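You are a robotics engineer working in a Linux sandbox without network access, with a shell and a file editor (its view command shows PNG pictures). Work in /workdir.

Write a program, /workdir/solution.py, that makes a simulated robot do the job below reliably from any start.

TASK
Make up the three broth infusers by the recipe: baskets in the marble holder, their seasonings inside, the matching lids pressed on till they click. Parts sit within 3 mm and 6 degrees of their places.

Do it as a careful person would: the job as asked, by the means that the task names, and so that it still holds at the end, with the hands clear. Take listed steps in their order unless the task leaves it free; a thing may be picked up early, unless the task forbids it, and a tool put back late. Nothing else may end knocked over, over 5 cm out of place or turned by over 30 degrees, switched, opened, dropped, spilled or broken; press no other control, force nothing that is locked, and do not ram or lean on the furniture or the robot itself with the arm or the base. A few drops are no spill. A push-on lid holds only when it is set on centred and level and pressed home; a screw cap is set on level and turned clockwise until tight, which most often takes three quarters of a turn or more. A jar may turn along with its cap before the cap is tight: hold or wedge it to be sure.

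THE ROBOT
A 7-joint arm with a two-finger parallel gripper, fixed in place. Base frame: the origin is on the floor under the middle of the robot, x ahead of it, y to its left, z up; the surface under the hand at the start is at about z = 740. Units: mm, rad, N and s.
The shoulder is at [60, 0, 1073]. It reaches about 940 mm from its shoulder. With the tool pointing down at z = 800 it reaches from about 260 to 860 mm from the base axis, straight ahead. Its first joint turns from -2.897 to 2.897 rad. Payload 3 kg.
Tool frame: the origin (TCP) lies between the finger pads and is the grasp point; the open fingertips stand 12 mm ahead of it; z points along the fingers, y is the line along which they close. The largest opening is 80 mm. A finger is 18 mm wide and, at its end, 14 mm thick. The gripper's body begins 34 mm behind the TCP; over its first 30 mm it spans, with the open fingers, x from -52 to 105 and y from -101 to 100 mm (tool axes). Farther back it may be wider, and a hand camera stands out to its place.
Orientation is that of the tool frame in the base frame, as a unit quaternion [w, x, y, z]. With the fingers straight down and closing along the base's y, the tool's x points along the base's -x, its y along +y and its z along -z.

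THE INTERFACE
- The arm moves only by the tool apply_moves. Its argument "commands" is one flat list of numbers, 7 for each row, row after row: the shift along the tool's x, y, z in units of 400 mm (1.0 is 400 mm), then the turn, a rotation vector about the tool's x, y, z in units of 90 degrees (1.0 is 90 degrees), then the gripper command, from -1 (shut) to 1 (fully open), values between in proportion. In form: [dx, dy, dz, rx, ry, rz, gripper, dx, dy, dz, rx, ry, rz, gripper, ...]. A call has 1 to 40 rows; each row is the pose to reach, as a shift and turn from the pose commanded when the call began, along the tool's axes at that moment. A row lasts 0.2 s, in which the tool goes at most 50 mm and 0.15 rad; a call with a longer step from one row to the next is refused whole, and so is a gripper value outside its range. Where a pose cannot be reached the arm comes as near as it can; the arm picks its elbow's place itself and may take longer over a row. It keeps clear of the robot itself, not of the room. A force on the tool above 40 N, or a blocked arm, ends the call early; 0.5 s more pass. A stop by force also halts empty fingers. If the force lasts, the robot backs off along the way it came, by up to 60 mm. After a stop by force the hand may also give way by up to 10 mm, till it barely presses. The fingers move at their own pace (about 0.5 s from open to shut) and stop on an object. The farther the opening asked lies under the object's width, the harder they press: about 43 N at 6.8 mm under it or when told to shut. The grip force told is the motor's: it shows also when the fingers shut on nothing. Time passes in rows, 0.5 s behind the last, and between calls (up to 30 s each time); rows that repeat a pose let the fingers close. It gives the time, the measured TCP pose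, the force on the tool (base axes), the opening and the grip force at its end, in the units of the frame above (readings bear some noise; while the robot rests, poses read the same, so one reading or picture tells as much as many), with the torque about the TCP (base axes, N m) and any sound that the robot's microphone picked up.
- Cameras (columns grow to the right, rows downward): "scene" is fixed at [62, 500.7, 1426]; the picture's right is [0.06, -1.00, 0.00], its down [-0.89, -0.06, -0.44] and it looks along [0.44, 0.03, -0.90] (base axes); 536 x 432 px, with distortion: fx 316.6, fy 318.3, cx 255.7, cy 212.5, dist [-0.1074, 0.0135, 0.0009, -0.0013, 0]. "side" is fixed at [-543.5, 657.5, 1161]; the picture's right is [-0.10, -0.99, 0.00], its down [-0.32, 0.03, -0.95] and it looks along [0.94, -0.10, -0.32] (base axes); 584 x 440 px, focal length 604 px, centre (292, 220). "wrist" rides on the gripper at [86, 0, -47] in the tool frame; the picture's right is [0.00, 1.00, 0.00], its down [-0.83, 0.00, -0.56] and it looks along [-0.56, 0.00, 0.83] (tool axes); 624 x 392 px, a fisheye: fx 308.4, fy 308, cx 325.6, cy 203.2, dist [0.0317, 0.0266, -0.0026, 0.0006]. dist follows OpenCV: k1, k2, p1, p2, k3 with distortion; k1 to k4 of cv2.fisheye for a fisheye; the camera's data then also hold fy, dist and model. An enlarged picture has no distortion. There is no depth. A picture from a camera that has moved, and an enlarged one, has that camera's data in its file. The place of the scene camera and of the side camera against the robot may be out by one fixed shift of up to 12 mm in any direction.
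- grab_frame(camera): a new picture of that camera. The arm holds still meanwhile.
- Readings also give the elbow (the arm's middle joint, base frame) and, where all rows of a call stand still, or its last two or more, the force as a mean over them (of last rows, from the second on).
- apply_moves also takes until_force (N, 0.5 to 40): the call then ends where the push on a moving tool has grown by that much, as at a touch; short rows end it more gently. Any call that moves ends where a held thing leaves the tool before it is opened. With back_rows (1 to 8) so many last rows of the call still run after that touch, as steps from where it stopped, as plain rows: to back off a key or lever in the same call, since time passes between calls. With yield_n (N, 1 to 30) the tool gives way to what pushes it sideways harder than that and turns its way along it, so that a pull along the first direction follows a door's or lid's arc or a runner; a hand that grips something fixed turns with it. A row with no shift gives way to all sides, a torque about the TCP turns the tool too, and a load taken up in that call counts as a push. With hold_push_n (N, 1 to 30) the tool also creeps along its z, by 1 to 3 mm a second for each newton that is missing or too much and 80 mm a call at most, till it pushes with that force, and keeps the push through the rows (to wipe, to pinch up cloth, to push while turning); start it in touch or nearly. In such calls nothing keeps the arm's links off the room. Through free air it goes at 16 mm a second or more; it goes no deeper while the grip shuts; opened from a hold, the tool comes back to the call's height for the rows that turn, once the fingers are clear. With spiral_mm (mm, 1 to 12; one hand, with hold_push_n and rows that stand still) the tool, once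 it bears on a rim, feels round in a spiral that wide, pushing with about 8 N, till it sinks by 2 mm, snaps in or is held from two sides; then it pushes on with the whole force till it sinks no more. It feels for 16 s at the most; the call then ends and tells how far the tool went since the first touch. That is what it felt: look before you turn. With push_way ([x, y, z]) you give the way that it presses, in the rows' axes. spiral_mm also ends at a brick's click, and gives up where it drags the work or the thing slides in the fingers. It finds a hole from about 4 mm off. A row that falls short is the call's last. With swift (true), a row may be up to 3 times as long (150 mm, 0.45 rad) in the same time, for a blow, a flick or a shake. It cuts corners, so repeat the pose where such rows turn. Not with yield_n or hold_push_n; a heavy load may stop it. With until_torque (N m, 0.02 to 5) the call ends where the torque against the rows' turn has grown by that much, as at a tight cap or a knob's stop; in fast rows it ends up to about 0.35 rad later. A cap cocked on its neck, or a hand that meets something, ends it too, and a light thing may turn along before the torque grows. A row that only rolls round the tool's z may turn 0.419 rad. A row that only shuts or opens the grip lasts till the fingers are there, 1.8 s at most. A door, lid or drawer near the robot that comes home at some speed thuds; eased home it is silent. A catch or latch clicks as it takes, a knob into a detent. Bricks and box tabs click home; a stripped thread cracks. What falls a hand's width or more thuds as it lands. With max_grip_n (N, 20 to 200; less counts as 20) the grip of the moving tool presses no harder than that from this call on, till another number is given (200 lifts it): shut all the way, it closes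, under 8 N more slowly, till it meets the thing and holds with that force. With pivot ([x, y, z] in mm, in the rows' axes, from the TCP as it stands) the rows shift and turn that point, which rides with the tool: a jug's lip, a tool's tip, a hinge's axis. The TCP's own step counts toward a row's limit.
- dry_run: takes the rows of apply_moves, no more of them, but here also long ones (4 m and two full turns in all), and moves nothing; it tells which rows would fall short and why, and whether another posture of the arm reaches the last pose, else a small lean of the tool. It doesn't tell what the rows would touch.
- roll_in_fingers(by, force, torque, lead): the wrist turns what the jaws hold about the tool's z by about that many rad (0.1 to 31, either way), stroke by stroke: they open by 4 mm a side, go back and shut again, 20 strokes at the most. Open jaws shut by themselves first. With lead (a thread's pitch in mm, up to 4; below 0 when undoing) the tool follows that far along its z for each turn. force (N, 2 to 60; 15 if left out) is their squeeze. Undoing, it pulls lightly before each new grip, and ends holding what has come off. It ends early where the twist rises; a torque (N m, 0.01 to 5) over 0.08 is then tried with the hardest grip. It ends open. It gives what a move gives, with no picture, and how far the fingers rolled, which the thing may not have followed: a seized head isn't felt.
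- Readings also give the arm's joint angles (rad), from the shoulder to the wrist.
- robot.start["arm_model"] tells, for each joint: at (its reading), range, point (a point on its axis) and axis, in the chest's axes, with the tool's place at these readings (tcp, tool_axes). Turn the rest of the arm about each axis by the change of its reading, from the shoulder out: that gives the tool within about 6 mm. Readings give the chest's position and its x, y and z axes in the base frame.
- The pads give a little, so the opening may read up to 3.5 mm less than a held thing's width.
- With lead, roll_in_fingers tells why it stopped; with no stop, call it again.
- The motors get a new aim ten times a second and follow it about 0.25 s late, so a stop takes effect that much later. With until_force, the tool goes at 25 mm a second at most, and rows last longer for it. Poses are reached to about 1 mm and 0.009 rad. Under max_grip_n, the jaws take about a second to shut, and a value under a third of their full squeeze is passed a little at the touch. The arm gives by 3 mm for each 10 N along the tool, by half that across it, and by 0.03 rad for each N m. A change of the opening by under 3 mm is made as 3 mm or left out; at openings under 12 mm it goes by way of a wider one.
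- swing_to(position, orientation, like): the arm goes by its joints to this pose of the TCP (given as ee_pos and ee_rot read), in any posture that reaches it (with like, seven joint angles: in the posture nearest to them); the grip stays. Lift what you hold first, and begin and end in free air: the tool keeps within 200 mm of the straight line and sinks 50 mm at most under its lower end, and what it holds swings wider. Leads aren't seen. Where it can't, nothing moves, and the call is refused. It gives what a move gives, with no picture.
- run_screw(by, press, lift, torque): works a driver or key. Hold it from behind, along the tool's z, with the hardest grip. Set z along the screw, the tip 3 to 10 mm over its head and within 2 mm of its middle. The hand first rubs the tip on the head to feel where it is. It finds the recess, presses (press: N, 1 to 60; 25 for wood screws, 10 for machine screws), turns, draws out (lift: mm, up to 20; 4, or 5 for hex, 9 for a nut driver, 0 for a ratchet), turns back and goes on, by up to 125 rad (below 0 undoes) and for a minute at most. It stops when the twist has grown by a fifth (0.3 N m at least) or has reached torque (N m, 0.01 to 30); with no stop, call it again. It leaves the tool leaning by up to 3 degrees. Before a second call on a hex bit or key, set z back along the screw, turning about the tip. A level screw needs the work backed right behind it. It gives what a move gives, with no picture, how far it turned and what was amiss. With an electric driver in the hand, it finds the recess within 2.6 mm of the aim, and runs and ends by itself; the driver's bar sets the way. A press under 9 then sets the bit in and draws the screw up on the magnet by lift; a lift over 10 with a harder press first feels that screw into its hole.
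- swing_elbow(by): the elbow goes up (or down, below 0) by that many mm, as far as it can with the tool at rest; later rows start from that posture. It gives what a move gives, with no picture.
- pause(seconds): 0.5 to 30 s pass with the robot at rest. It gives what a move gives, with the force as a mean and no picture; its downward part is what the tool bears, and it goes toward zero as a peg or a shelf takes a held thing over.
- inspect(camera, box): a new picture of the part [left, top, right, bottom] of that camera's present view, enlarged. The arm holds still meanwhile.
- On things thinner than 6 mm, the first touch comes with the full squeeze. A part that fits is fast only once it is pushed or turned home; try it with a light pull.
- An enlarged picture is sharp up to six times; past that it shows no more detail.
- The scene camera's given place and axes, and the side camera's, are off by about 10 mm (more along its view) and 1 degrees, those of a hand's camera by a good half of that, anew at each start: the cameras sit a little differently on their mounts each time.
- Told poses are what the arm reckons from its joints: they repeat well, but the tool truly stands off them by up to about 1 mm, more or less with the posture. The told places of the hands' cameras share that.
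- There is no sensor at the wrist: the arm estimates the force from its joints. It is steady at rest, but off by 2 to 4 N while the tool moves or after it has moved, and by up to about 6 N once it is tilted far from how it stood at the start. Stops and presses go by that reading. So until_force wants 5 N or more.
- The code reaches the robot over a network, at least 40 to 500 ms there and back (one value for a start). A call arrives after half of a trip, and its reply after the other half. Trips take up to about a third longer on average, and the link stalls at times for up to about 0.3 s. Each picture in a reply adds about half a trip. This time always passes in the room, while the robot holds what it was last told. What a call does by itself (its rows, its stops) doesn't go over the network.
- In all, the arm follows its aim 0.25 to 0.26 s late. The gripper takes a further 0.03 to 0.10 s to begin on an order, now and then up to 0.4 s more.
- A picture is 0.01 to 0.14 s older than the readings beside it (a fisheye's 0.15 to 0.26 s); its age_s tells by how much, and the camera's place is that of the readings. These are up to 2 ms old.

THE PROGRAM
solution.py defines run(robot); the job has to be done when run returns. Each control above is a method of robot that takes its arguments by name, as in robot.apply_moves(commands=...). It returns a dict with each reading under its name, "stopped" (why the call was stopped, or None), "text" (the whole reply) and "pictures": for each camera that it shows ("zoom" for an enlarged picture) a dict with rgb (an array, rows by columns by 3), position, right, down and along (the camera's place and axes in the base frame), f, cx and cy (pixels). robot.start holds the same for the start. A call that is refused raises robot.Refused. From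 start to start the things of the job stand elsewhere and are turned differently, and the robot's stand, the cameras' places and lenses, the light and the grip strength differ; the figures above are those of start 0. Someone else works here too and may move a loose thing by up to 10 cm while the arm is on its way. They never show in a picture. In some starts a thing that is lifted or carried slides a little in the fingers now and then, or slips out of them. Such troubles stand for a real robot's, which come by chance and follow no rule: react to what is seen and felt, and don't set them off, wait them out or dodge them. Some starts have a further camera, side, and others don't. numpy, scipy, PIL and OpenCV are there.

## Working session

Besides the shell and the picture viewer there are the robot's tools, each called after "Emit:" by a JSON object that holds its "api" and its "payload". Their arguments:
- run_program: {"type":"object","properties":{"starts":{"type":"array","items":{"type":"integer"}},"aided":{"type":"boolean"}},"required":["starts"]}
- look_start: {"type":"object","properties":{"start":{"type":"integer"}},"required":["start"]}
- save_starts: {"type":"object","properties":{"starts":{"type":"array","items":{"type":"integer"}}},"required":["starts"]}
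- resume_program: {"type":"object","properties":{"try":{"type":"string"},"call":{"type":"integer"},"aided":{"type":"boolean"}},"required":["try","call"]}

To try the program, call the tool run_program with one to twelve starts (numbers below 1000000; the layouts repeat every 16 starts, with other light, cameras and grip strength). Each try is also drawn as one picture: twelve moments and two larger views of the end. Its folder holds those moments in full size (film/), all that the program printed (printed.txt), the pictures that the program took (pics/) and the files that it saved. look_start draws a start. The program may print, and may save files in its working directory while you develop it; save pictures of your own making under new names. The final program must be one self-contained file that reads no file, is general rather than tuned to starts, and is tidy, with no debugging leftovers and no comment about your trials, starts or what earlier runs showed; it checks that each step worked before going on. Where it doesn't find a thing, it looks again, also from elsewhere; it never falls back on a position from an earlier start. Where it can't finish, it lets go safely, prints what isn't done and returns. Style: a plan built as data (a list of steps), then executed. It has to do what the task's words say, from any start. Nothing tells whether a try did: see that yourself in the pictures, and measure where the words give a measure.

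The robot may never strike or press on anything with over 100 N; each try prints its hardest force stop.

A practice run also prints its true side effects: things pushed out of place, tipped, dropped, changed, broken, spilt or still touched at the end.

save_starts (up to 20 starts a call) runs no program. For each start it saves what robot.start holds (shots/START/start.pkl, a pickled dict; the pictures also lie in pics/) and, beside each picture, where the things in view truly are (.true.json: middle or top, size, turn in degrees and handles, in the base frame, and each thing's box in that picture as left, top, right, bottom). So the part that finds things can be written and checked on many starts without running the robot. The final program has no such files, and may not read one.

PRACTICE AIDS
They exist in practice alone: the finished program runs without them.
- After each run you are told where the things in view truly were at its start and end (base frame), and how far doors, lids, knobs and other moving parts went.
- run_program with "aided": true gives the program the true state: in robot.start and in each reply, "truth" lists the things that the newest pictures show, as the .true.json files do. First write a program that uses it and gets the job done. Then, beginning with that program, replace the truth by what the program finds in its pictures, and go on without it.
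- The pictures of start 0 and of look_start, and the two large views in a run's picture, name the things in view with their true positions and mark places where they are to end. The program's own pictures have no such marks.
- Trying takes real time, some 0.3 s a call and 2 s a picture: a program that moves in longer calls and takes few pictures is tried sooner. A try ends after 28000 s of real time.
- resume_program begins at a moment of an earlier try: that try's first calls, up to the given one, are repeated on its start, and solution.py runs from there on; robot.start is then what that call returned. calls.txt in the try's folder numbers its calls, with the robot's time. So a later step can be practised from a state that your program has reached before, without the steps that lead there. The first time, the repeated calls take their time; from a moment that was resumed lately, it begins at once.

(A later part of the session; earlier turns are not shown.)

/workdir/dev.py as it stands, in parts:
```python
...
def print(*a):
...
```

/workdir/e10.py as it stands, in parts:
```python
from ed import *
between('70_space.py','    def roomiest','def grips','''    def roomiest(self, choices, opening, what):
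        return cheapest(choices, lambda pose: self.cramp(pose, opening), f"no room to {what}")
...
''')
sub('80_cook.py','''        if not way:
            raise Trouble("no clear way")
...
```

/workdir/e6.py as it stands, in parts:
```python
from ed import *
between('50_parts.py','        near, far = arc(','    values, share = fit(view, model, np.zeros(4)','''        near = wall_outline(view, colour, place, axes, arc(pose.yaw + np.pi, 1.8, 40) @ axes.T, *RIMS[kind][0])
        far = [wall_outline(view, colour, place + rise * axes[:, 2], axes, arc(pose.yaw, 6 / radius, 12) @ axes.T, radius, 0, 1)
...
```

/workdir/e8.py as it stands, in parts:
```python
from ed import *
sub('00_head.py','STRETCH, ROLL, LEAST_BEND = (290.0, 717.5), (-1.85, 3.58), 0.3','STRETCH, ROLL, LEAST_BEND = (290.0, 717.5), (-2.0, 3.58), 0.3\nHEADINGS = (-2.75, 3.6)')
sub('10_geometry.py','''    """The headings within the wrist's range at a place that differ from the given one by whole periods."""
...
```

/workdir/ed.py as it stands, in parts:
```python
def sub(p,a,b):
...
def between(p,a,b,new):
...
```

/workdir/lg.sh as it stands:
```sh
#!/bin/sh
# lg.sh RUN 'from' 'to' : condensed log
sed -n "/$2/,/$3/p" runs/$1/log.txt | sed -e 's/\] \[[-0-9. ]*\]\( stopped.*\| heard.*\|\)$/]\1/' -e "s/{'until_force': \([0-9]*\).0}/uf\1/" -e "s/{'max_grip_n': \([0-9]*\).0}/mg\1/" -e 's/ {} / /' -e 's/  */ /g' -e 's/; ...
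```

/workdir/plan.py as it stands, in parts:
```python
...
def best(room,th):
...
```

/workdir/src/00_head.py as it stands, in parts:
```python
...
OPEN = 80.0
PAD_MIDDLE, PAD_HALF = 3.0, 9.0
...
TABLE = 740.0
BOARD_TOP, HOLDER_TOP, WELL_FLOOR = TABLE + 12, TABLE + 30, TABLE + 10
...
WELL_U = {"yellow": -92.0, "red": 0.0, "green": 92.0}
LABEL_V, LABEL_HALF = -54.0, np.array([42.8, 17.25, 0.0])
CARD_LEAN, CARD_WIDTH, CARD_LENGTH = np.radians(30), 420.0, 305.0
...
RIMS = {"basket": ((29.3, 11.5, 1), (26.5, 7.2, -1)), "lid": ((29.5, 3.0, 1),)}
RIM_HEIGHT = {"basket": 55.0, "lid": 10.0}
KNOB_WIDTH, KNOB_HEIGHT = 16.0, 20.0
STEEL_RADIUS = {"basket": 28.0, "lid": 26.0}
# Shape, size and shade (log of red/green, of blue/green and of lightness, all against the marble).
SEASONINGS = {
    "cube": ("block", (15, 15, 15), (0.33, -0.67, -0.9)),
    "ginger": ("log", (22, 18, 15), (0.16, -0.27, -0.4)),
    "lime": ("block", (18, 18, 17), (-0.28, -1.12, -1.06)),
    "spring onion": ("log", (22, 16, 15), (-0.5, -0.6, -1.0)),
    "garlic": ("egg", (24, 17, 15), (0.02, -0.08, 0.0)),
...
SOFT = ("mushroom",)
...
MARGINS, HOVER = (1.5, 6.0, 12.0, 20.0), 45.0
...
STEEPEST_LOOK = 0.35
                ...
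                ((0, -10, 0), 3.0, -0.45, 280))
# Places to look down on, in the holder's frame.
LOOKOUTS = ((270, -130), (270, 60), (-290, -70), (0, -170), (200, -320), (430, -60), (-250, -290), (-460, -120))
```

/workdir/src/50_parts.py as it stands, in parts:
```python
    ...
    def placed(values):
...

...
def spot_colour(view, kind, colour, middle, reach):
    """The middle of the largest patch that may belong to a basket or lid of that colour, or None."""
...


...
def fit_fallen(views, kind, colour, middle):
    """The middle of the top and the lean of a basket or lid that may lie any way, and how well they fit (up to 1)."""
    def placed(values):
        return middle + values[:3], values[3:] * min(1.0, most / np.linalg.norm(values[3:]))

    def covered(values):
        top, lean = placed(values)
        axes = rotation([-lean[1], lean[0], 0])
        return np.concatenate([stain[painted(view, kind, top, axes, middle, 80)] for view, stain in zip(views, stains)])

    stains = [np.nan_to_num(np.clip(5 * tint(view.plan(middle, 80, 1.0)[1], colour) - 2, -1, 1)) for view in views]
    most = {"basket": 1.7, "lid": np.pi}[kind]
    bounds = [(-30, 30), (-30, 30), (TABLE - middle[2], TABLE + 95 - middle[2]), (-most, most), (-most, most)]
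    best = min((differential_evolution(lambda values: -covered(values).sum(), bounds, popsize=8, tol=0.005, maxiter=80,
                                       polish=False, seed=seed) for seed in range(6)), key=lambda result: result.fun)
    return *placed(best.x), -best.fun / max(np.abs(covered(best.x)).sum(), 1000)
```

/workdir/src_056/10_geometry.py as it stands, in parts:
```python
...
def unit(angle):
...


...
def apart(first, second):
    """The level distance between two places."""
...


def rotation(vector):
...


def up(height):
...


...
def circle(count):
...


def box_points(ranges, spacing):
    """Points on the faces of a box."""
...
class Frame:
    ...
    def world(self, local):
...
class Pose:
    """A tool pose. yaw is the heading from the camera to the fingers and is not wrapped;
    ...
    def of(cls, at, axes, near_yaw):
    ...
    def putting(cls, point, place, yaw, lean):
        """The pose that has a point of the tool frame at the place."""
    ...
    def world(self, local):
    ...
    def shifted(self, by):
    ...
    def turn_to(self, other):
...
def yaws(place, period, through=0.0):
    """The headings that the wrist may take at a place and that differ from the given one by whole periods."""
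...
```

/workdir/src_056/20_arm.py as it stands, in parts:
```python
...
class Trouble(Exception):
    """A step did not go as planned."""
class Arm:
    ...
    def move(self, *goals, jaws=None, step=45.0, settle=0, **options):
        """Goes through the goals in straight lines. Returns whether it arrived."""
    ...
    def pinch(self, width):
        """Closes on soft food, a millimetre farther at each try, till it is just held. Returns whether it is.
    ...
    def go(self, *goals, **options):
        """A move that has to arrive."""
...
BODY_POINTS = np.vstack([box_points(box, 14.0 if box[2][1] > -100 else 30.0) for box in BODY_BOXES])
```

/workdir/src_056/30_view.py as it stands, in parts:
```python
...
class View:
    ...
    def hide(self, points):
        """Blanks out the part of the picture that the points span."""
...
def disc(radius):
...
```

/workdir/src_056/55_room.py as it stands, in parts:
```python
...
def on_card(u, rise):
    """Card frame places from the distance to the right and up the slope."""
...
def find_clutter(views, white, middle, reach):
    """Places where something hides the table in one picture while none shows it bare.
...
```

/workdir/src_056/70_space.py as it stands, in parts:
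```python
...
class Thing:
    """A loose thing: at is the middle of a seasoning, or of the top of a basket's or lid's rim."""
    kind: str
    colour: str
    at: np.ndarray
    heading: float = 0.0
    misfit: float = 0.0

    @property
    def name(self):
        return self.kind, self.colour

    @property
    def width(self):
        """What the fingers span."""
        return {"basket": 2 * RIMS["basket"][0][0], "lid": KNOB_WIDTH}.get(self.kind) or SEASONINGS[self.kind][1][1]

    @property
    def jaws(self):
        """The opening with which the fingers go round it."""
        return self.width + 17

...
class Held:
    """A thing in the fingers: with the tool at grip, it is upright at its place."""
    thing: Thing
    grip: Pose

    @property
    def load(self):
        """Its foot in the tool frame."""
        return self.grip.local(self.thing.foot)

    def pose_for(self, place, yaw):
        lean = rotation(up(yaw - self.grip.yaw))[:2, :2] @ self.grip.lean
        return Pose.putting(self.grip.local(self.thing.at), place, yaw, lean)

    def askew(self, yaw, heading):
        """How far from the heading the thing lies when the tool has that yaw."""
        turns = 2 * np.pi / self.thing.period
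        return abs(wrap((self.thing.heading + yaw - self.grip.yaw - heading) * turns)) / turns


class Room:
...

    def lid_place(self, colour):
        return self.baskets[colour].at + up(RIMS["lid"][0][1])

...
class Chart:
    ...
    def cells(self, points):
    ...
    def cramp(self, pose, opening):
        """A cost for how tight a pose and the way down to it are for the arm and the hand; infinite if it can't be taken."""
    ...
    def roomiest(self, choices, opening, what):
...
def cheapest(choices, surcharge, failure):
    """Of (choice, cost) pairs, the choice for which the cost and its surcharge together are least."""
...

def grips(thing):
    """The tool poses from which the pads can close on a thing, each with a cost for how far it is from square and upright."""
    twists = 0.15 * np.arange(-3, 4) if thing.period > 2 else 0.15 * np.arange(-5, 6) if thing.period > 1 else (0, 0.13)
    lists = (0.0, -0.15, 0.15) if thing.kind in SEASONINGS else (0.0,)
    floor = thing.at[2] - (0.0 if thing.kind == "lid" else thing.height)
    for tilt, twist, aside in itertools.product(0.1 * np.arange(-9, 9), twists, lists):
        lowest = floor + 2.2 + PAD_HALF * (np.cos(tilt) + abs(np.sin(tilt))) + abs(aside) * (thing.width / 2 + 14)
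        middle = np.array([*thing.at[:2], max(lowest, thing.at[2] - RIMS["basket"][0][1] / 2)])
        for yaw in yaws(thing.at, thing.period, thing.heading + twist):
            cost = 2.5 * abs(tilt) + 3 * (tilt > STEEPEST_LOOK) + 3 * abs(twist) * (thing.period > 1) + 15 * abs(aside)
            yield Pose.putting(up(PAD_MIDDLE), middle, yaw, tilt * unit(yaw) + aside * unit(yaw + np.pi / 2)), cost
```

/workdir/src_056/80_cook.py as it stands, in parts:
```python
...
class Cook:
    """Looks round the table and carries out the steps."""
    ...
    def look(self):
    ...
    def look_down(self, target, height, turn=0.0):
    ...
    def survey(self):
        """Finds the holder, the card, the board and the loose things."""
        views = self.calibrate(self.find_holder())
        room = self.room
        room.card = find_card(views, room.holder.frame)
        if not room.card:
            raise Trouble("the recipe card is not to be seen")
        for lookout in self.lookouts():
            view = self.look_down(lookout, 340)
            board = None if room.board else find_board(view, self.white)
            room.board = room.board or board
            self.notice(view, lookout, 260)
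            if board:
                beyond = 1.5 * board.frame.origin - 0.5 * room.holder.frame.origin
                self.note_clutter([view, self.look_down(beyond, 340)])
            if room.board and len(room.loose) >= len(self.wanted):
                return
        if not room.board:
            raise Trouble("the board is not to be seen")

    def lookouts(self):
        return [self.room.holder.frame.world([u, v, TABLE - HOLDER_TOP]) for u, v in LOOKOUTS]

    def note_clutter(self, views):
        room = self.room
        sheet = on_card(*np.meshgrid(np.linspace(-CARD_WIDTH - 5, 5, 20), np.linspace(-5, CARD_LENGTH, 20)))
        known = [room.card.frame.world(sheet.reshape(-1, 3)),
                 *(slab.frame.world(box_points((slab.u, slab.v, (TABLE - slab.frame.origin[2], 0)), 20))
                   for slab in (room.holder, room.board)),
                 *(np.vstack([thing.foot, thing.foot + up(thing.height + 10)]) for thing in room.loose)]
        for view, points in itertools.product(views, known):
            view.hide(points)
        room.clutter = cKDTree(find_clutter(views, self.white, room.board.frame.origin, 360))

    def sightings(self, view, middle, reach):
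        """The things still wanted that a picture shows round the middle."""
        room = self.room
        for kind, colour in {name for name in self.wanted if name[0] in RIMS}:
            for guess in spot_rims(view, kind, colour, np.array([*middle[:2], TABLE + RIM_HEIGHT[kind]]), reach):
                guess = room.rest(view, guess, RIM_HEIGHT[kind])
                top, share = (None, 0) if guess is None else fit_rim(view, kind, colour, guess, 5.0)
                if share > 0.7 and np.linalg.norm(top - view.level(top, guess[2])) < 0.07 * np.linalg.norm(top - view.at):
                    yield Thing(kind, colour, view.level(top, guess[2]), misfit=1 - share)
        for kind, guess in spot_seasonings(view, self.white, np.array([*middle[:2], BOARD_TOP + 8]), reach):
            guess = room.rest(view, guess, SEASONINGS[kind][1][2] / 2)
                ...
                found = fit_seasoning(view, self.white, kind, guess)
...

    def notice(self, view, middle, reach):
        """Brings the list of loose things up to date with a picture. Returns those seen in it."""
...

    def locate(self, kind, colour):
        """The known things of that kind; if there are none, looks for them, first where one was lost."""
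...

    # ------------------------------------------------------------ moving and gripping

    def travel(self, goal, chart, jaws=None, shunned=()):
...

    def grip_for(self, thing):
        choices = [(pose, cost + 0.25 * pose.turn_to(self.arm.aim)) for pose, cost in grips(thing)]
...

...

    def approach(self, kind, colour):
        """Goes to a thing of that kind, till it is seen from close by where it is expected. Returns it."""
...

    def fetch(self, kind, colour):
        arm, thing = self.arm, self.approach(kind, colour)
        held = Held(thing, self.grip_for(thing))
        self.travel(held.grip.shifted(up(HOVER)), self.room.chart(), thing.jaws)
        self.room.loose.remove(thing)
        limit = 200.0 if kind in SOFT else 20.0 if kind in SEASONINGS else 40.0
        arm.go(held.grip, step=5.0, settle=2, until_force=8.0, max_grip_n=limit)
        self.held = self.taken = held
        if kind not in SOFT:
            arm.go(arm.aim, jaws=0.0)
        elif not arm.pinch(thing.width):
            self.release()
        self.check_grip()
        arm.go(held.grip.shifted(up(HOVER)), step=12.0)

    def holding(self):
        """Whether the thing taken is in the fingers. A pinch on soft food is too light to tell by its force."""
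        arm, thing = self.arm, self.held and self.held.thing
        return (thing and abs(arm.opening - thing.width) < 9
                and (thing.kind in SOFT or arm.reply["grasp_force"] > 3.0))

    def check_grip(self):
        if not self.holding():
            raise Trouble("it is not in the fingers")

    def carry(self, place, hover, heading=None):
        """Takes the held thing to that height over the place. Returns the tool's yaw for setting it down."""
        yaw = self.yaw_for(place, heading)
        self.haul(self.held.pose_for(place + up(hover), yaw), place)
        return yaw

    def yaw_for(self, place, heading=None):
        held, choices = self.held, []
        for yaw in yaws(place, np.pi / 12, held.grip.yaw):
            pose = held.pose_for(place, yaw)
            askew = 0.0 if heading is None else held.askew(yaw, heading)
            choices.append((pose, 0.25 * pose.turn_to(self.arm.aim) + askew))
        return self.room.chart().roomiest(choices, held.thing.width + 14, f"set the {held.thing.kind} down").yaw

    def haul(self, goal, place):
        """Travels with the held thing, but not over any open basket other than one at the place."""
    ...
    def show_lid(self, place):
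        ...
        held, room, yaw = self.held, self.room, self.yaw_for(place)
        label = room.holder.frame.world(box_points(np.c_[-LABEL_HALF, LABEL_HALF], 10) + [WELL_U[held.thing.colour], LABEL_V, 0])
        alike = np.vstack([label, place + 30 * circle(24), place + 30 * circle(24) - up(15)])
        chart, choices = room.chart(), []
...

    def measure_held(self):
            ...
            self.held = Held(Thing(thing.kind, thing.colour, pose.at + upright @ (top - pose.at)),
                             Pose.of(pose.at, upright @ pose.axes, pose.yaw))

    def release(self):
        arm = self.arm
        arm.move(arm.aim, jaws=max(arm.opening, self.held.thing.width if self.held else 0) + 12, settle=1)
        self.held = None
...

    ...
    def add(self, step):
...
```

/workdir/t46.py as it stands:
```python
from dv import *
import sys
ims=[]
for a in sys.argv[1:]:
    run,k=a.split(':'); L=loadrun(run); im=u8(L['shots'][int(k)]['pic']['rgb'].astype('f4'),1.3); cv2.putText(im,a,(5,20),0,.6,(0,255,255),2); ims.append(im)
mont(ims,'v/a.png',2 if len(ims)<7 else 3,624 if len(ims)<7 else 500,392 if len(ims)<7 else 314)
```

```bash
cd /workdir && python3 - <<'E'
from ed import *
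sub('50_parts.py','colour) - 2, -1, 1)) for view in views]','colour) - 2, -0.25, 1)) for view in views]')
sub('50_parts.py','for seed in range(6))','for seed in range(8))')
sub('50_parts.py','''    return *placed(best.x), -best.fun / max(np.abs(covered(best.x)).sum(), 1000)''','''    cells = covered(best.x)
    return *placed(best.x), (cells > 0).sum() / max(np.count_nonzero(cells), 1200)''')
sub('50_parts.py','''may lie any way, and how well they fit (up to 1)."""''','''may lie any way, and the share of it that is seen."""''')

# ---- space
sub('70_space.py','''    @property
    def jaws(self):
        """The opening with which the fingers go round it."""
        return self.width + 17

''','')
sub('70_space.py','''    """A thing in the fingers: with the tool at grip, it is upright at its place."""
    thing: Thing
    grip: Pose
''','''    """A thing in the fingers, which span that width of it: with the tool at grip, it is upright at its place."""
    thing: Thing
    grip: Pose
    width: float

    @property
    def jaws(self):
        """The opening with which the fingers go round it."""
        return self.width + 17
''')
between('70_space.py','def grips(thing)',None,'''def grips(thing):
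    """The ways to hold a thing, each with a cost for how far it is from square and upright.
    Where the hand has no room to span a basket, it may pinch its wall."""
    twists = 0.15 * np.arange(-3, 4) if thing.period > 2 else 0.15 * np.arange(-5, 6) if thing.period > 1 else (0, 0.13)
    lists = (0.0, -0.15, 0.15) if thing.kind in SEASONINGS else (0.0,)
    shifts = (0.0, -STEEL_RADIUS["basket"], STEEL_RADIUS["basket"]) if thing.kind == "basket" else (0.0,)
    floor = thing.at[2] - (0.0 if thing.kind == "lid" else thing.height)
    for tilt, twist, aside, shift in itertools.product(0.1 * np.arange(-9, 9), twists, lists, shifts):
        lowest = floor + 2.2 + PAD_HALF * (np.cos(tilt) + abs(np.sin(tilt))) + abs(aside) * (thing.width / 2 + 14)
        cost = 2.5 * abs(tilt) + 3 * (tilt > STEEPEST_LOOK) + 3 * abs(twist) * (thing.period > 1) + 15 * abs(aside) + abs(shift) / 2
        for yaw in yaws(thing.at, thing.period, thing.heading + twist):
            across = unit(yaw + np.pi / 2)
            middle = np.array([*(thing.at[:2] + shift * across), max(lowest, thing.at[2] + GRIP_RISE["basket"])])
            grip = Pose.putting(up(PAD_MIDDLE), middle, yaw, tilt * unit(yaw) + aside * across)
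            yield Held(thing, grip, WALL_WIDTH if shift else thing.width), cost


def fallen_grips(kind, colour, top, lean):
    """The ways to hold a basket or lid that lies askew, each with the pose to take it from and a cost.
    The pads close square to its lean; a lid with its knob down is taken across its disc."""
    slant = np.linalg.norm(lean)
    upturned = kind == "lid" and slant > 1.7
    rise = -RIMS["lid"][0][1] if upturned else GRIP_RISE[kind]
    middle = top + rise * rotation([-lean[1], lean[0], 0])[:, 2]
    thing = Thing(kind, colour, middle - up(rise))
    for yaw, tilt in itertools.product(yaws(top, np.pi, np.arctan2(lean[1], lean[0])), 0.1 * np.arange(-10, 9)):
        pose, grip = (Pose.putting(up(PAD_MIDDLE), middle, yaw, tilt * unit(yaw) + turn) for turn in (0.0, lean))
        held = Held(thing, grip, 2 * RIMS[kind][0][0] if upturned else thing.width)
        yield (held, pose), 5 * abs(grip.tilt) + 2.5 * abs(tilt)


def standings(held, spot):
    """The poses from which to let go of a part on the table, each with a cost for how far it still leans and drops."""
    for yaw, short in itertools.product(yaws(spot, np.pi / 6), 0.2 * np.arange(7 if held.thing.kind == "lid" else 2)):
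        pose = Pose(spot, yaw, (held.grip.tilt - np.copysign(short, held.grip.tilt)) * unit(yaw))
        foot, hand = (pose.world(points)[:, 2].min() - TABLE for points in (held.load, BODY_POINTS))
        drop = max(0.0, foot - hand + MARGINS[1] + 1)
        yield pose.shifted(up(drop - foot)), 10 * short + drop / 2


''')
sub('00_head.py','STEEL_RADIUS = {"basket": 28.0, "lid": 26.0}','''STEEL_RADIUS, WALL_WIDTH = {"basket": 28.0, "lid": 26.0}, 6.0
# How far over the rim's top the pads hold a part.
GRIP_RISE = {"basket": -5.75, "lid": 14.0}''')
sub('00_head.py','# Places to look down on, in the holder\'s frame.\n','# Places to look down on, and places to stand a part on, in the holder\'s frame.\n')
sub('00_head.py','(-460, -120))\n','(-460, -120))\nSPARE_SPOTS = tuple(itertools.product((60, 0, 120, -60, 180), (-170, -230)))\n')
sub('70_space.py','''    def lid_place(self, colour):''','''    def on_table(self, places):
        return [self.holder.frame.world([u, v, TABLE - HOLDER_TOP]) for u, v in places]

    def hide_kit(self, views, *more):
        """Blanks out the card, the loose things and what more sets of points span."""
        sheet = on_card(*np.meshgrid(np.linspace(-CARD_WIDTH - 5, 5, 20), np.linspace(-5, CARD_LENGTH, 20)))
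        loose = [np.vstack([thing.foot, thing.foot + up(thing.height + 10)]) for thing in self.loose]
        for view, points in itertools.product(views, (self.card.frame.world(sheet.reshape(-1, 3)), *loose, *more)):
            view.hide(points)

    def label(self, colour):
        """Points on that colour's label."""
        return self.holder.frame.world(box_points(np.c_[-LABEL_HALF, LABEL_HALF], 10) + [WELL_U[colour], LABEL_V, 0])

    def lid_place(self, colour):''')

# ---- cook
between('80_cook.py','    def lookouts(self)','    def sightings(','''    def note_clutter(self, views):
        room = self.room
        room.hide_kit(views, *(slab.frame.world(box_points((slab.u, slab.v, (TABLE - slab.frame.origin[2], 0)), 20))
                               for slab in (room.holder, room.board)))
        room.clutter = cKDTree(find_clutter(views, self.white, room.board.frame.origin, 360))

''')
sub('80_cook.py','for lookout in self.lookouts():','for lookout in room.on_table(LOOKOUTS):')
between('80_cook.py','    def locate(self','    # ------------------------------------------------------------ moving','''    def spot_fallen(self, kind, colour, view, middle):
        """The top and the lean of a basket or lid that lies askew round the middle of a picture; or None."""
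        self.room.hide_kit([view], self.room.label(colour))
        patch = spot_colour(view, kind, colour, middle + up(35), 200)
        if patch is None:
            return None
        views = [self.look_down(patch + aside, 210) for aside in 80 * circle(3)]
        self.room.hide_kit(views, self.room.label(colour))
        top, lean, share = fit_fallen(views, kind, colour, patch)
        print("   fallen", top.round(1), lean.round(2), round(share, 2))
        return (top, lean) if share > 0.88 else None

    def locate(self, kind, colour):
        """The known things of that kind. If there are none, looks for them, first where one was lost."""
        room, places = self.room, self.room.on_table(LOOKOUTS)
        if self.last_seen is not None:
            lost = np.array([*self.last_seen[:2], TABLE])
            places = [lost, *(lost + 110 * circle(3)), *sorted(places, key=lambda place: apart(place, lost))]
        while places and not room.known(kind, colour):
            place = places.pop(0)
            view = self.look_down(place, 370)
            self.notice(view, place, 260)
            fallen = kind in RIMS and not room.known(kind, colour) and self.spot_fallen(kind, colour, view, place)
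            if fallen:
                self.stand_up(kind, colour, *fallen)
        if not room.known(kind, colour):
            raise Trouble(f"the {kind} is not to be seen")
        return room.known(kind, colour)

''')
sub('70_space.py','''    def on_table(self, places):''','''    def known(self, kind, colour):
        return [thing for thing in self.loose if thing.name == (kind, colour)]

    def on_table(self, places):''')
between('80_cook.py','    def grip_for(self','    def approach(','''    def hold_for(self, thing):
        chart = self.room.chart(without=thing)
        choices = [(held, cost + 0.25 * held.grip.turn_to(self.arm.aim)) for held, cost in grips(thing)]
        return cheapest(choices, lambda held: chart.cramp(held.grip, held.jaws), f"no room to grip the {thing.kind}")

    def close_look(self, thing, attempt):
        """A picture of a thing: first from over its grip, if the camera has it in view from there, then from other sides."""
        with suppress(Trouble):
            held = not attempt and self.hold_for(thing)
            if held and held.grip.tilt < STEEPEST_LOOK:
                self.travel(held.grip.shifted(up(HOVER)), self.room.chart(), held.jaws)
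                return self.look()
        return self.look_down(thing.at, 170 + 15 * attempt, turn=(-1) ** attempt * attempt / 2)

''')
between('80_cook.py','    def fetch(self','    def check_grip(','''    def fetch(self, kind, colour):
        held = self.hold_for(self.approach(kind, colour))
        self.travel(held.grip.shifted(up(HOVER)), self.room.chart(), held.jaws)
        self.room.loose.remove(held.thing)
        self.take(held, held.grip)

    def take(self, held, pose):
        """Comes down from over the pose, grips and lifts."""
        arm, kind = self.arm, held.thing.kind
        limit = 200.0 if kind in SOFT else 20.0 if kind in SEASONINGS else 40.0
        arm.go(pose, step=5.0, settle=2, until_force=8.0, max_grip_n=limit)
        self.held = self.taken = held
        if kind not in SOFT:
            arm.go(arm.aim, jaws=0.0)
        elif not arm.pinch(held.width):
            self.release()
        self.check_grip()
        arm.go(pose.shifted(up(HOVER)), step=12.0)

    def stand_up(self, kind, colour, top, lean):
        """Takes a basket or lid that lies askew and stands it on a spare spot."""
        arm, room, chart = self.arm, self.room, self.room.chart()
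        held, pose = cheapest(fallen_grips(kind, colour, top, lean), lambda way: chart.cramp(way[1], way[0].jaws),
                              f"no room to grip the fallen {kind}")
        spots = [spot for spot in room.on_table(SPARE_SPOTS) if (chart.layers[-1][chart.cells(spot + 30 * circle(12))] < TABLE + 25).all()]
        down = chart.roomiest([(other, cost + apart(spot, top) / 100 + 0.25 * other.turn_to(pose))
                               for spot in spots for other, cost in standings(held, spot)], held.jaws, f"stand the {kind} up")
        self.travel(pose.shifted(up(2 * HOVER)), chart, held.jaws)
        self.take(held, pose)
        self.haul(down.shifted(up(HOVER)), down.at)
        arm.move(down, step=5.0, settle=2, until_force=8.0)
        self.release()
        room.loose.append(Thing(kind, colour, np.array([*arm.aim.world(held.load).mean(0)[:2], TABLE + held.thing.height])))

    def holding(self):
        """Whether the thing taken is in the fingers. A pinch on soft food is too light to tell by its force."""
        arm, held = self.arm, self.held
        return held and abs(arm.opening - held.width) < 9 and (held.thing.kind in SOFT or arm.reply["grasp_force"] > 3.0)

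''')
sub('80_cook.py','held.thing.width + 14','held.width + 14')
sub('80_cook.py','''        label = room.holder.frame.world(box_points(np.c_[-LABEL_HALF, LABEL_HALF], 10) + [WELL_U[held.thing.colour], LABEL_V, 0])
        alike = np.vstack([label, place''','''        alike = np.vstack([room.label(held.thing.colour), place''')
sub('80_cook.py','''                             Pose.of(pose.at, upright @ pose.axes, pose.yaw))''','''                             Pose.of(pose.at, upright @ pose.axes, pose.yaw), self.held.width)''')
sub('80_cook.py','self.held.thing.width if self.held else 0','self.held.width if self.held else 0')
E
grep -n "thing.jaws\|thing.width\|lookouts" src/*.py
cat > x7.py <<'E'
# ---- experiment: deliberate drops with recovery; no food
import os
_rng = np.random.default_rng(int.from_bytes(os.urandom(4), "little")); _r = _rng.uniform
PLAN = [s for s in PLAN if s.action != "add"]
_haul, _dropped = Cook.haul, set()
def _xhaul(c, goal, place):
    t = c.held.thing
    if t.name in _dropped: return _haul(c, goal, place)
    _dropped.add(t.name); u0 = WELL_U[t.colour]; p = _r()
    if t.kind == "basket":
        u, v = (141 + _r(3, 22), _r(-50, 0)) if p < 0.25 and t.colour == "green" else (u0 + _r(-20, 50), -73 - _r(0, 22)) if p < 0.6 else [u0, 0] + _r(6, 26) * unit(_r(-2, 0))
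        foot = 786
    else:
        u, v = (u0 + _r(-20, 50), -73 - _r(-5, 22)) if p < 0.5 else [u0, 0] + _r(5, 40) * unit(_r(-2.5, -0.5))
        foot = 843 if p < 0.5 else 828
    spot = c.room.holder.frame.world([u, v, foot + RIM_HEIGHT[t.kind] - HOLDER_TOP])
    _haul(c, c.held.pose_for(spot, c.yaw_for(spot)), spot)
    c.arm.move(c.arm.aim, jaws=OPEN, settle=3); c.arm.move(c.arm.aim, jaws=0.0)
    raise Trouble(f"dropped at {u:.0f},{v:.0f}")
Cook.haul = _xhaul
E
./build.sh x7.py
```

```text
src/70_space.py:237:        lowest = floor + 2.2 + PAD_HALF * (np.cos(tilt) + abs(np.sin(tilt))) + abs(aside) * (thing.width / 2 + 14)
src/70_space.py:243:            yield Held(thing, grip, WALL_WIDTH if shift else thing.width), cost
src/70_space.py:256:        held = Held(thing, grip, 2 * RIMS[kind][0][0] if upturned else thing.width)
```

Emit:
{"api": "run_program", "payload": {"starts": [2,4,8]}}

```text
start 2: the program ran to its end; ended at 547 s after 283 calls; force stops 0; side effects: none; picture: runs/058_start2/film.png
truly, at the start (base frame, mm): yellow infuser basket middle [723.0, -107.0, 767.0], turned -96.0 degrees; bouillon cube middle [765.0, 444.0, 759.0], turned -120.0 degrees; ginger chunk middle [694.0, 398.0, 760.0], turned -107.0 degrees; lime chunk middle [623.0, 351.0, 761.0], turned -94.0 degrees; spring onion chunk middle [589.0, 481.0, 760.0], turned -81.0 degrees; red infuser basket middle [917.0, -81.0, 767.0], turned -112.0 degrees; bouillon cube middle [752.0, 385.0, 759.0], turned -118.0 degrees; small peeled clove middle [647.0, 468.0, 760.0], turned -105.0 degrees; lemongrass chunk middle [564.0, 364.0, 759.0], turned -92.0 degrees; red cherry pepper middle [681.0, 339.0, 760.0], turned -79.0 degrees; green infuser basket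 middle [528.0, -55.0, 767.0], turned -95.0 degrees; bouillon cube middle [740.0, 326.0, 759.0], turned -116.0 degrees; carrot chunk middle [635.0, 410.0, 759.0], turned -103.0 degrees; mushroom cap middle [576.0, 422.0, 760.0], turned -90.0 degrees; small shallot middle [706.0, 456.0, 760.0], turned -127.0 degrees; yellow infuser lid middle [888.0, -169.0, 755.0], turned -87.0 degrees
truly, at the end (base frame, mm): yellow infuser basket middle [726.0, 202.0, 777.0], turned -63.0 degrees; bouillon cube middle [765.0, 444.0, 759.0], turned -120.0 degrees; ginger chunk middle [694.0, 398.0, 760.0], turned -107.0 degrees; lime chunk middle [623.0, 351.0, 761.0], turned -94.0 degrees; spring onion chunk middle [589.0, 481.0, 760.0], turned -81.0 degrees; red infuser basket middle [726.0, 109.0, 777.0], turned -51.0 degrees; bouillon cube middle [752.0, 385.0, 759.0], turned -118.0 degrees; small peeled clove middle [647.0, 468.0, 760.0], turned -105.0 degrees; lemongrass chunk middle [564.0, 364.0, 759.0], turned -92.0 degrees; red cherry pepper middle [681.0, 339.0, 760.0], turned -79.0 degrees; green infuser basket middle [726.0, 18.0, 777.0], turned -153.0 degrees; bouillon cube middle [740.0, 326.0, 759.0], turned -116.0 degrees; carrot chunk middle [635.0, 410.0, 759.0], turned -103.0 degrees; mushroom cap middle [576.0, 422.0, 760.0], turned -90.0 degrees; small shallot middle [706.0, 456.0, 760.0], turned -127.0 degrees; yellow infuser lid middle [888.0, -169.0, 755.0], turned -87.0 degrees
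Could not seat the basket of the green infuser: dropped at 127,-81.
Could not seat the basket of the red infuser: dropped at -6,-78.
Could not seat the basket of the yellow infuser: dropped at -84,-4.
Could not press the lid of the green infuser: dropped at 89,-79.
Could not press the lid of the green infuser: the lid is not to be seen.
Could not press the lid of the green infuser: the lid is not to be seen.
Could not press the lid of the green infuser: the lid is not to be seen.
Could not press the lid of the green infuser: the lid is not to be seen.
Not done: press the lid of the green infuser.
Not done: press the lid of the red infuser.
Not done: press the lid of the yellow infuser.

start 4: the program ran to its end; ended at 437 s after 247 calls; force stops 0; side effects: none; picture: runs/058_start4/film.png
truly, at the start (base frame, mm): yellow infuser basket middle [586.0, 431.0, 767.0], turned -38.0 degrees; bouillon cube middle [240.0, 855.0, 759.0], turned -73.0 degrees; ginger chunk middle [225.0, 772.0, 760.0], turned -60.0 degrees; lime chunk middle [211.0, 688.0, 761.0], turned -47.0 degrees; spring onion chunk middle [93.0, 752.0, 760.0], turned -34.0 degrees; red infuser basket middle [638.0, 498.0, 767.0], turned -32.0 degrees; bouillon cube middle [275.0, 806.0, 759.0], turned -71.0 degrees; small peeled clove middle [142.0, 786.0, 760.0], turned -58.0 degrees; lemongrass chunk middle [162.0, 654.0, 759.0], turned -45.0 degrees; red cherry pepper middle [260.0, 723.0, 760.0], turned -32.0 degrees; green infuser basket middle [448.0, 330.0, 767.0], turned -23.0 degrees; bouillon cube middle [309.0, 757.0, 759.0], turned -69.0 degrees; carrot chunk middle [176.0, 737.0, 759.0], turned -56.0 degrees; mushroom cap middle [127.0, 703.0, 760.0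], turned -43.0 degrees; small shallot middle [191.0, 821.0, 760.0], turned -80.0 degrees; yellow infuser lid middle [764.0, 447.0, 755.0], turned -31.0 degrees
truly, at the end (base frame, mm): yellow infuser basket middle [371.0, 655.0, 777.0], turned -36.0 degrees; bouillon cube middle [240.0, 855.0, 759.0], turned -73.0 degrees; ginger chunk middle [225.0, 772.0, 760.0], turned -60.0 degrees; lime chunk middle [211.0, 688.0, 761.0], turned -47.0 degrees; spring onion chunk middle [93.0, 752.0, 760.0], turned -34.0 degrees; red infuser basket middle [435.0, 591.0, 777.0], turned -35.0 degrees; bouillon cube middle [275.0, 806.0, 759.0], turned -71.0 degrees; small peeled clove middle [142.0, 786.0, 760.0], turned -58.0 degrees; lemongrass chunk middle [162.0, 654.0, 759.0], turned -45.0 degrees; red cherry pepper middle [260.0, 723.0, 760.0], turned -32.0 degrees; green infuser basket middle [501.0, 526.0, 777.0], turned -21.0 degrees; bouillon cube middle [309.0, 757.0, 759.0], turned -69.0 degrees; carrot chunk middle [176.0, 737.0, 759.0], turned -56.0 degrees; mushroom cap middle [127.0, 703.0, 760.0], turned -43.0 degrees; small shallot middle [191.0, 821.0, 760.0], turned -80.0 degrees; yellow infuser lid middle [764.0, 447.0, 755.0], turned -31.0 degrees
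Could not seat the basket of the green infuser: stopped in row 5: the held thing left the tool; the commanded pose is now the measured one.
Could not seat the basket of the red infuser: stopped in row 4: the held thing left the tool; the commanded pose is now the measured one.
Could not seat the basket of the yellow infuser: dropped at -104,-76.
Could not seat the basket of the yellow infuser: stopped in row 4: the held thing left the tool; the commanded pose is now the measured one.
Could not press the lid of the green infuser: dropped at 101,-18.
Could not press the lid of the green infuser: the lid is not to be seen.
Could not press the lid of the green infuser: the lid is not to be seen.
Could not press the lid of the green infuser: the lid is not to be seen.
Could not press the lid of the green infuser: the lid is not to be seen.
Not done: press the lid of the green infuser.
Not done: press the lid of the red infuser.
Not done: press the lid of the yellow infuser.

start 8: the program ran to its end; ended at 840 s after 373 calls; force stops 0; side effects: none; picture: runs/058_start8/film.png
truly, at the start (base frame, mm): yellow infuser basket middle [584.0, 434.0, 767.0], turned -51.0 degrees; bouillon cube middle [212.0, 840.0, 759.0], turned -59.0 degrees; ginger chunk middle [217.0, 756.0, 760.0], turned -46.0 degrees; lime chunk middle [223.0, 671.0, 761.0], turned -33.0 degrees; spring onion chunk middle [93.0, 705.0, 760.0], turned -20.0 degrees; red infuser basket middle [695.0, 565.0, 767.0], turned -41.0 degrees; bouillon cube middle [257.0, 800.0, 759.0], turned -57.0 degrees; small peeled clove middle [133.0, 750.0, 760.0], turned -44.0 degrees; lemongrass chunk middle [183.0, 626.0, 759.0], turned -31.0 degrees; red cherry pepper middle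 [262.0, 716.0, 760.0], turned -18.0 degrees; green infuser basket middle [369.0, 379.0, 767.0], turned -49.0 degrees; bouillon cube middle [302.0, 761.0, 759.0], turned -55.0 degrees; carrot chunk middle [178.0, 710.0, 759.0], turned -42.0 degrees; mushroom cap middle [138.0, 665.0, 760.0], turned -29.0 degrees; small shallot middle [172.0, 795.0, 760.0], turned -66.0 degrees; yellow infuser lid middle [756.0, 434.0, 755.0], turned -14.0 degrees
truly, at the end (base frame, mm): yellow infuser basket middle [371.0, 656.0, 777.0], turned -46.0 degrees; bouillon cube middle [212.0, 840.0, 759.0], turned -59.0 degrees; ginger chunk middle [217.0, 756.0, 760.0], turned -46.0 degrees; lime chunk middle [223.0, 671.0, 761.0], turned -33.0 degrees; spring onion chunk middle [93.0, 705.0, 760.0], turned -20.0 degrees; red infuser basket middle [436.0, 592.0, 777.0], turned -23.0 degrees; bouillon cube middle [257.0, 800.0, 759.0], turned -57.0 degrees; small peeled clove middle [133.0, 750.0, 760.0], turned -44.0 degrees; lemongrass chunk middle [183.0, 626.0, 759.0], turned -31.0 degrees; red cherry pepper middle [262.0, 716.0, 760.0], turned -18.0 degrees; green infuser basket middle [501.0, 527.0, 777.0], turned 14.0 degrees; bouillon cube middle [302.0, 761.0, 759.0], turned -55.0 degrees; carrot chunk middle [178.0, 710.0, 759.0], turned -42.0 degrees; mushroom cap middle [138.0, 665.0, 760.0], turned -29.0 degrees; small shallot middle [172.0, 795.0, 760.0], turned -66.0 degrees; yellow infuser lid middle [371.0, 656.0, 813.0], turned -29.0 degrees
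Could not seat the basket of the green infuser: dropped at 89,-89.
Could not seat the basket of the red infuser: dropped at 7,-7.
Could not seat the basket of the red infuser: it is not in the fingers.
Could not seat the basket of the yellow infuser: dropped at -77,-12.
Could not seat the basket of the yellow infuser: it is not in the fingers.
Could not press the lid of the green infuser: dropped at 104,-11.
Could not press the lid of the red infuser: dropped at -8,-28.
Could not press the lid of the yellow infuser: dropped at -75,-13.
```

```bash
cd /workdir && grep -h -B3 "left the tool" runs/058_start4/log.txt | grep -v "^Could" | cut -c1-140; for r in 2 4 8; do echo; grep -h "fallen\|^Could\|  held\|  lid \[" runs/058_start$r/log.txt | cut -c1-100 | head -24; done; ./lg.sh 058_start2 'dropped at 89' xxx 22;  ./lg.sh 058_start4 'dropped at 101' xxx 22
```

```text
  29 t66 11 {'until_force': 8.0, 'max_grip_n': 40.0} j76 [448.8 330.7 792.6] err [0.5 0.2 0.4] y3.09 l0.01 o75.9 g0 [-2.  1. -2.] [ 0.3  0.5
  30 t68 1 {} j0 [448.8 330.6 792.6] err [ 0.  -0.1  0. ] y3.09 l0.01 o57.0 g40 [-2.  1. -1.] [ 0.3  0.5  0.3  2.3 -0.3  0.4 -2.8]
  31 t70 4 {} j0 [447.3 330.7 836.8] err [-1.   0.2 -0.5] y3.09 l0.00 o57.0 g40 [ 1.  1. -3.] [ 0.3  0.3  0.4  2.4 -0.3  0.5 -2.9]
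  32 t71 11 {} j0 [476.  426.6 837.5] err [-27.  -91.8  -0.7] y3.00 l0.01 o0.0 g30 [ 0. -1. -2.] [ 0.4  0.5  0.4  2.  -0.3  0.6 -2.8] stoppe
--
  57 t112 12 {'until_force': 8.0, 'max_grip_n': 40.0} j76 [637.4 498.9 792.2] err [ 0.1  0.2 -0. ] y2.69 l0.00 o75.9 g0 [-2. -0. -2.] [ 0.6 
  58 t113 1 {} j0 [637.3 499.  792.2] err [-0.1  0.1  0. ] y2.69 l0.00 o57.2 g39 [-2. -1. -1.] [ 0.6  1.1  0.2  1.1 -0.2  0.9 -2.6]
  59 t115 4 {} j0 [637.9 498.3 836.5] err [ 0.6 -0.4 -0.8] y2.69 l0.00 o57.2 g39 [-1.  1. -2.] [ 0.6  1.   0.2  1.2 -0.2  1.  -2.6]
  60 t117 21 {} j0 [610.2 478.2 868.9] err [239.6 -60.3  30.7] y2.69 l0.01 o0.0 g30 [-2. -2. -0.] [ 0.6  0.8  0.2  1.4 -0.1  0.9 -2.6] stopp
--
  105 t196 4 {} j76 [272.6 577.8 887.6] err [ 0.3 -0.5 -0.2] y-0.50 l0.20 o75.9 g0 [ 0.  0. -2.] [ 1.4  0.4 -0.2  2.1 -0.1  0.5  0.6]
  106 t201 20 {'until_force': 8.0, 'max_grip_n': 40.0} j76 [272.3 578.6 797.7] err [ 0.   0.3 -0.1] y-0.49 l0.20 o75.9 g0 [-1. -0. -1.] [ 1.
  107 t203 1 {} j0 [272.3 578.6 797.8] err [0.  0.  0.1] y-0.49 l0.20 o56.7 g39 [-2. -0. -1.] [ 1.4  0.6 -0.2  2.1 -0.   0.3  0.6]
  108 t204 4 {} j0 [272.2 577.9 843.1] err [-0.1 -0.4  0.3] y-0.50 l0.20 o46.7 g0 [-1.  1.  0.] [ 1.4  0.5 -0.2  2.1 -0.   0.4  0.6] stopped

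Could not seat the basket of the green infuser: dropped at 127,-81.
   fallen [531.6 -17.1 768.5] [-1.59 -0.  ] 0.99
   held [ 0.6  0.3 -0.5] [0.8 0.1 0. ] 0.79
Could not seat the basket of the red infuser: dropped at -6,-78.
   fallen [599.7 115.9 799.9] [-0.65  0.01] 0.93
   held [-0.4  0.6 -0.4] [0.  0.8 0. ] 0.83
Could not seat the basket of the yellow infuser: dropped at -84,-4.
   fallen [739.4 224.4 808.4] [0.39 0.67] 0.98
   held [-0.5  0.  -1. ] [-1. -0.  0.] 0.76
Could not press the lid of the green infuser: dropped at 89,-79.
Could not press the lid of the green infuser: the lid is not to be seen.
Could not press the lid of the green infuser: the lid is not to be seen.
Could not press the lid of the green infuser: the lid is not to be seen.
   fallen [644.8 660.6 745.7] [-1.86 -0.  ] 0.43
Could not press the lid of the green infuser: the lid is not to be seen.

Could not seat the basket of the green infuser: stopped in row 5: the held thing left the tool; the 
   held [-0.4 -0.5 -1. ] [ 0.1 -1.1  0. ] 0.81
Could not seat the basket of the red infuser: stopped in row 4: the held thing left the tool; the co
   held [ 2.   0.3 -0.6] [ 0.2 -0.6  0. ] 0.92
Could not seat the basket of the yellow infuser: dropped at -104,-76.
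   fallen [270.  576.3 799.3] [-0.51 -0.45] 0.98
Could not seat the basket of the yellow infuser: stopped in row 4: the held thing left the tool; the
   held [ 0.4 -0.  -0.2] [ 0.4 -1.5  0. ] 0.87
Could not press the lid of the green infuser: dropped at 101,-18.
Could not press the lid of the green infuser: the lid is not to be seen.
Could not press the lid of the green infuser: the lid is not to be seen.
Could not press the lid of the green infuser: the lid is not to be seen.
Could not press the lid of the green infuser: the lid is not to be seen.

Could not seat the basket of the green infuser: dropped at 89,-89.
   fallen [370.8 392.3 767.7] [-1.11 -1.14] 0.98
   held [-0.4  0.3 -0.8] [-0.3 -0.2 -0. ] 0.81
Could not seat the basket of the red infuser: dropped at 7,-7.
Could not seat the basket of the red infuser: it is not in the fingers.
   fallen [436.1 610.8 811.1] [0.  0.5] 0.97
   held [-0.3  1.  -0.1] [-0.7 -0.4  0. ] 0.79
Could not seat the basket of the yellow infuser: dropped at -77,-12.
Could not seat the basket of the yellow infuser: it is not in the fingers.
   fallen [371.3 636.8 811.6] [ 0.01 -0.46] 0.98
   held [-0.4 -0.9 -0.5] [-1.4  0.  -0. ] 0.79
Could not press the lid of the green infuser: dropped at 104,-11.
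   fallen [549.4 476.6 763. ] [ 0.6  -0.61] 0.98
   held [ 0.7 -0.4 -1.5] [0.4 0.6 0. ] 0.98
   lid [ 0.8  0.2 -1.2] 0.93
Could not press the lid of the red infuser: dropped at -8,-28.
   fallen [256.6 725.7 756. ] [ 0.91 -1.57] 0.47
   fallen [397.5 564.2 796.1] [-0.85 -0.51] 0.96
   held [-0.   0.4 -1.4] [-0.5  0.8  0. ] 0.98
   lid [ 0.7  0.2 -0.5] 0.9
Could not press the lid of the yellow infuser: dropped at -75,-13.
   fallen [381.9 639.2 816.4] [-0.01  0.03] 0.99
   held [-0.7 -0.4 -1.5] [-0.1  0.  -0. ] 0.98
   lid [0.1 0.7 0.4] 0.9
Could not press the lid of the green infuser: dropped at 89,-79.
 174 t353 2 j28 [648.3 21.4 866.7] err [0. 0. 0.] y1.67 l0.00 o28.0 g0 [-0. -1. 1.]
 175 t354 3 j28 [647.9 21.1 911.4] err [-0.4 -0.3 -0.3] y1.67 l0.00 o28.0 g0 [ 1. -1. -0.]
 176 t355 1 j28 [648.1 21.2 911.4] err [0.2 0.1 0. ] y1.67 l0.00 o28.0 g0 [ 1. -0. -0.]
 177 t357 7 j80 [ 642.2 70. 1025. ] err [0.2 0.8 0.4] y1.58 l0.55 o80.0 g0 [ 1. -0. -1.]
 178 look 41
 notice + | - | = redlid@628,-169,750/0.0 yellowlid@889,-170,750/0.0 | x
 179 t360 6 j80 [ 752. 69.2 1023.9] err [-0.2 -0.1 -0.7] y1.60 l0.55 o80.0 g0 [ 0. 1. -1.]
 180 look 42
 notice + | - | = redlid@628,-169,750/0.0 yellowlid@889,-169,750/0.0 | x
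 181 t363 8 j80 [ 587.2 164.4 1025.1] err [-0. -0.1 0.5] y1.39 l0.55 o80.0 g0 [-1. 1. -1.]
 182 look 43
 notice + | - | = | x
 183 t366 8 j80 [ 587.8 -25.8 1025.5] err [0.5 0.2 0.9] y1.74 l0.56 o80.0 g0 [ 1. -1. -0.]
 184 look 44
 notice + | - | = redlid@628,-170,750/0.0 yellowlid@889,-170,750/0.0 | x
 185 t369 8 j80 [ 550.7 158.8 1024.9] err [-0. 0.3 0.3] y1.39 l0.55 o80.0 g0 [ 1. 1. -0.]
 186 look 45
 notice + | - | = | x
 187 t373 10 j80 [ 589.2 -112.1 1024.4] err [-0.4 -0.5 -0.2] y1.91 l0.55 o80.0 g0 [-0. 0. -0.]
 188 look 46
 notice + | - | = redlid@628,-170,750/0.0 yellowlid@889,-170,750/0.0 | x
Could not press the lid of the green infuser: dropped at 101,-18.
 140 t259 2 j28 [493.1 508.1 851.8] err [0. 0. 0.] y2.54 l0.01 o28.1 g0 [-2. 0. 0.]
 141 t260 3 j28 [493.5 507.4 896.7] err [ 0.4 -0.7 -0.1] y2.54 l0.01 o28.1 g0 [-1. 0. -1.]
 142 t261 1 j28 [493.1 508.1 896.8] err [-0.4 0.7 0.1] y2.54 l0.01 o28.1 g0 [-1. 0. -1.]
 143 t263 7 j80 [ 447.3 495.5 1024.8] err [ 0.8 -0.1 0.2] y2.49 l0.54 o79.7 g0 [-0. 1. -1.]
 144 look 36
 notice + | - | = redlid@524,278,750/0.0 yellowlid@762,448,750/0.2 | x
 145 t266 6 j80 [ 556.7 495.8 1025.2] err [0.3 0. 0.6] y2.62 l0.56 o79.7 g0 [-0. -0. -1.]
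 146 look 37
 notice + | - | = yellowlid@763,448,750/0.0 | x
 147 t269 8 j80 [ 390.8 590.7 1025. ] err [-0.7 -0.2 0.4] y2.34 l0.55 o79.7 g0 [-3. 0. -3.]
 148 look 38
 notice + | - | = | x
 149 t272 8 j80 [ 391.9 400.3 1023.3] err [ 0.4 -0.1 -1.3] y2.52 l0.55 o79.7 g0 [-2. 1. -4.]
 150 look 39
 notice + | - | = redlid@524,278,750/0.0 | x
 151 t275 7 j80 [ 267.9 459. 1025.1] err [0.1 0.3 0.6] y2.25 l0.55 o79.7 g0 [-2. 1. -2.]
 152 look 40
 notice + | - | = redlid@524,278,750/0.0 | x
 153 t279 11 j80 [ 621.3 432.2 1024.5] err [-0. 1.2 -0. ] y2.75 l0.55 o79.7 g0 [-1. 1. -2.]
 154 look 41
 notice + | - | = redlid@524,278,750/0.0 yellowlid@763,448,750/0.0 | x
```

```bash
cd /workdir && python3 t46.py 058_start2:41 058_start2:44 058_start4:36 058_start4:39; grep -n "look" runs/058_start8/log.txt | sed -n '20,34p' | tr '\n' ' '
```

```text
73:  63 look 19 81:  69 look 20 85:  71 look 21 99:  83 look 22 102:  85 look 23 105:  87 look 24 108:  89 look 25 111:  91 look 26 114:  93 look 27 117:  95 look 28 120:  97 look 29 123:  99 look 30 126:  101 look 31 129:  103 look 32 132:  105 look 33 
```

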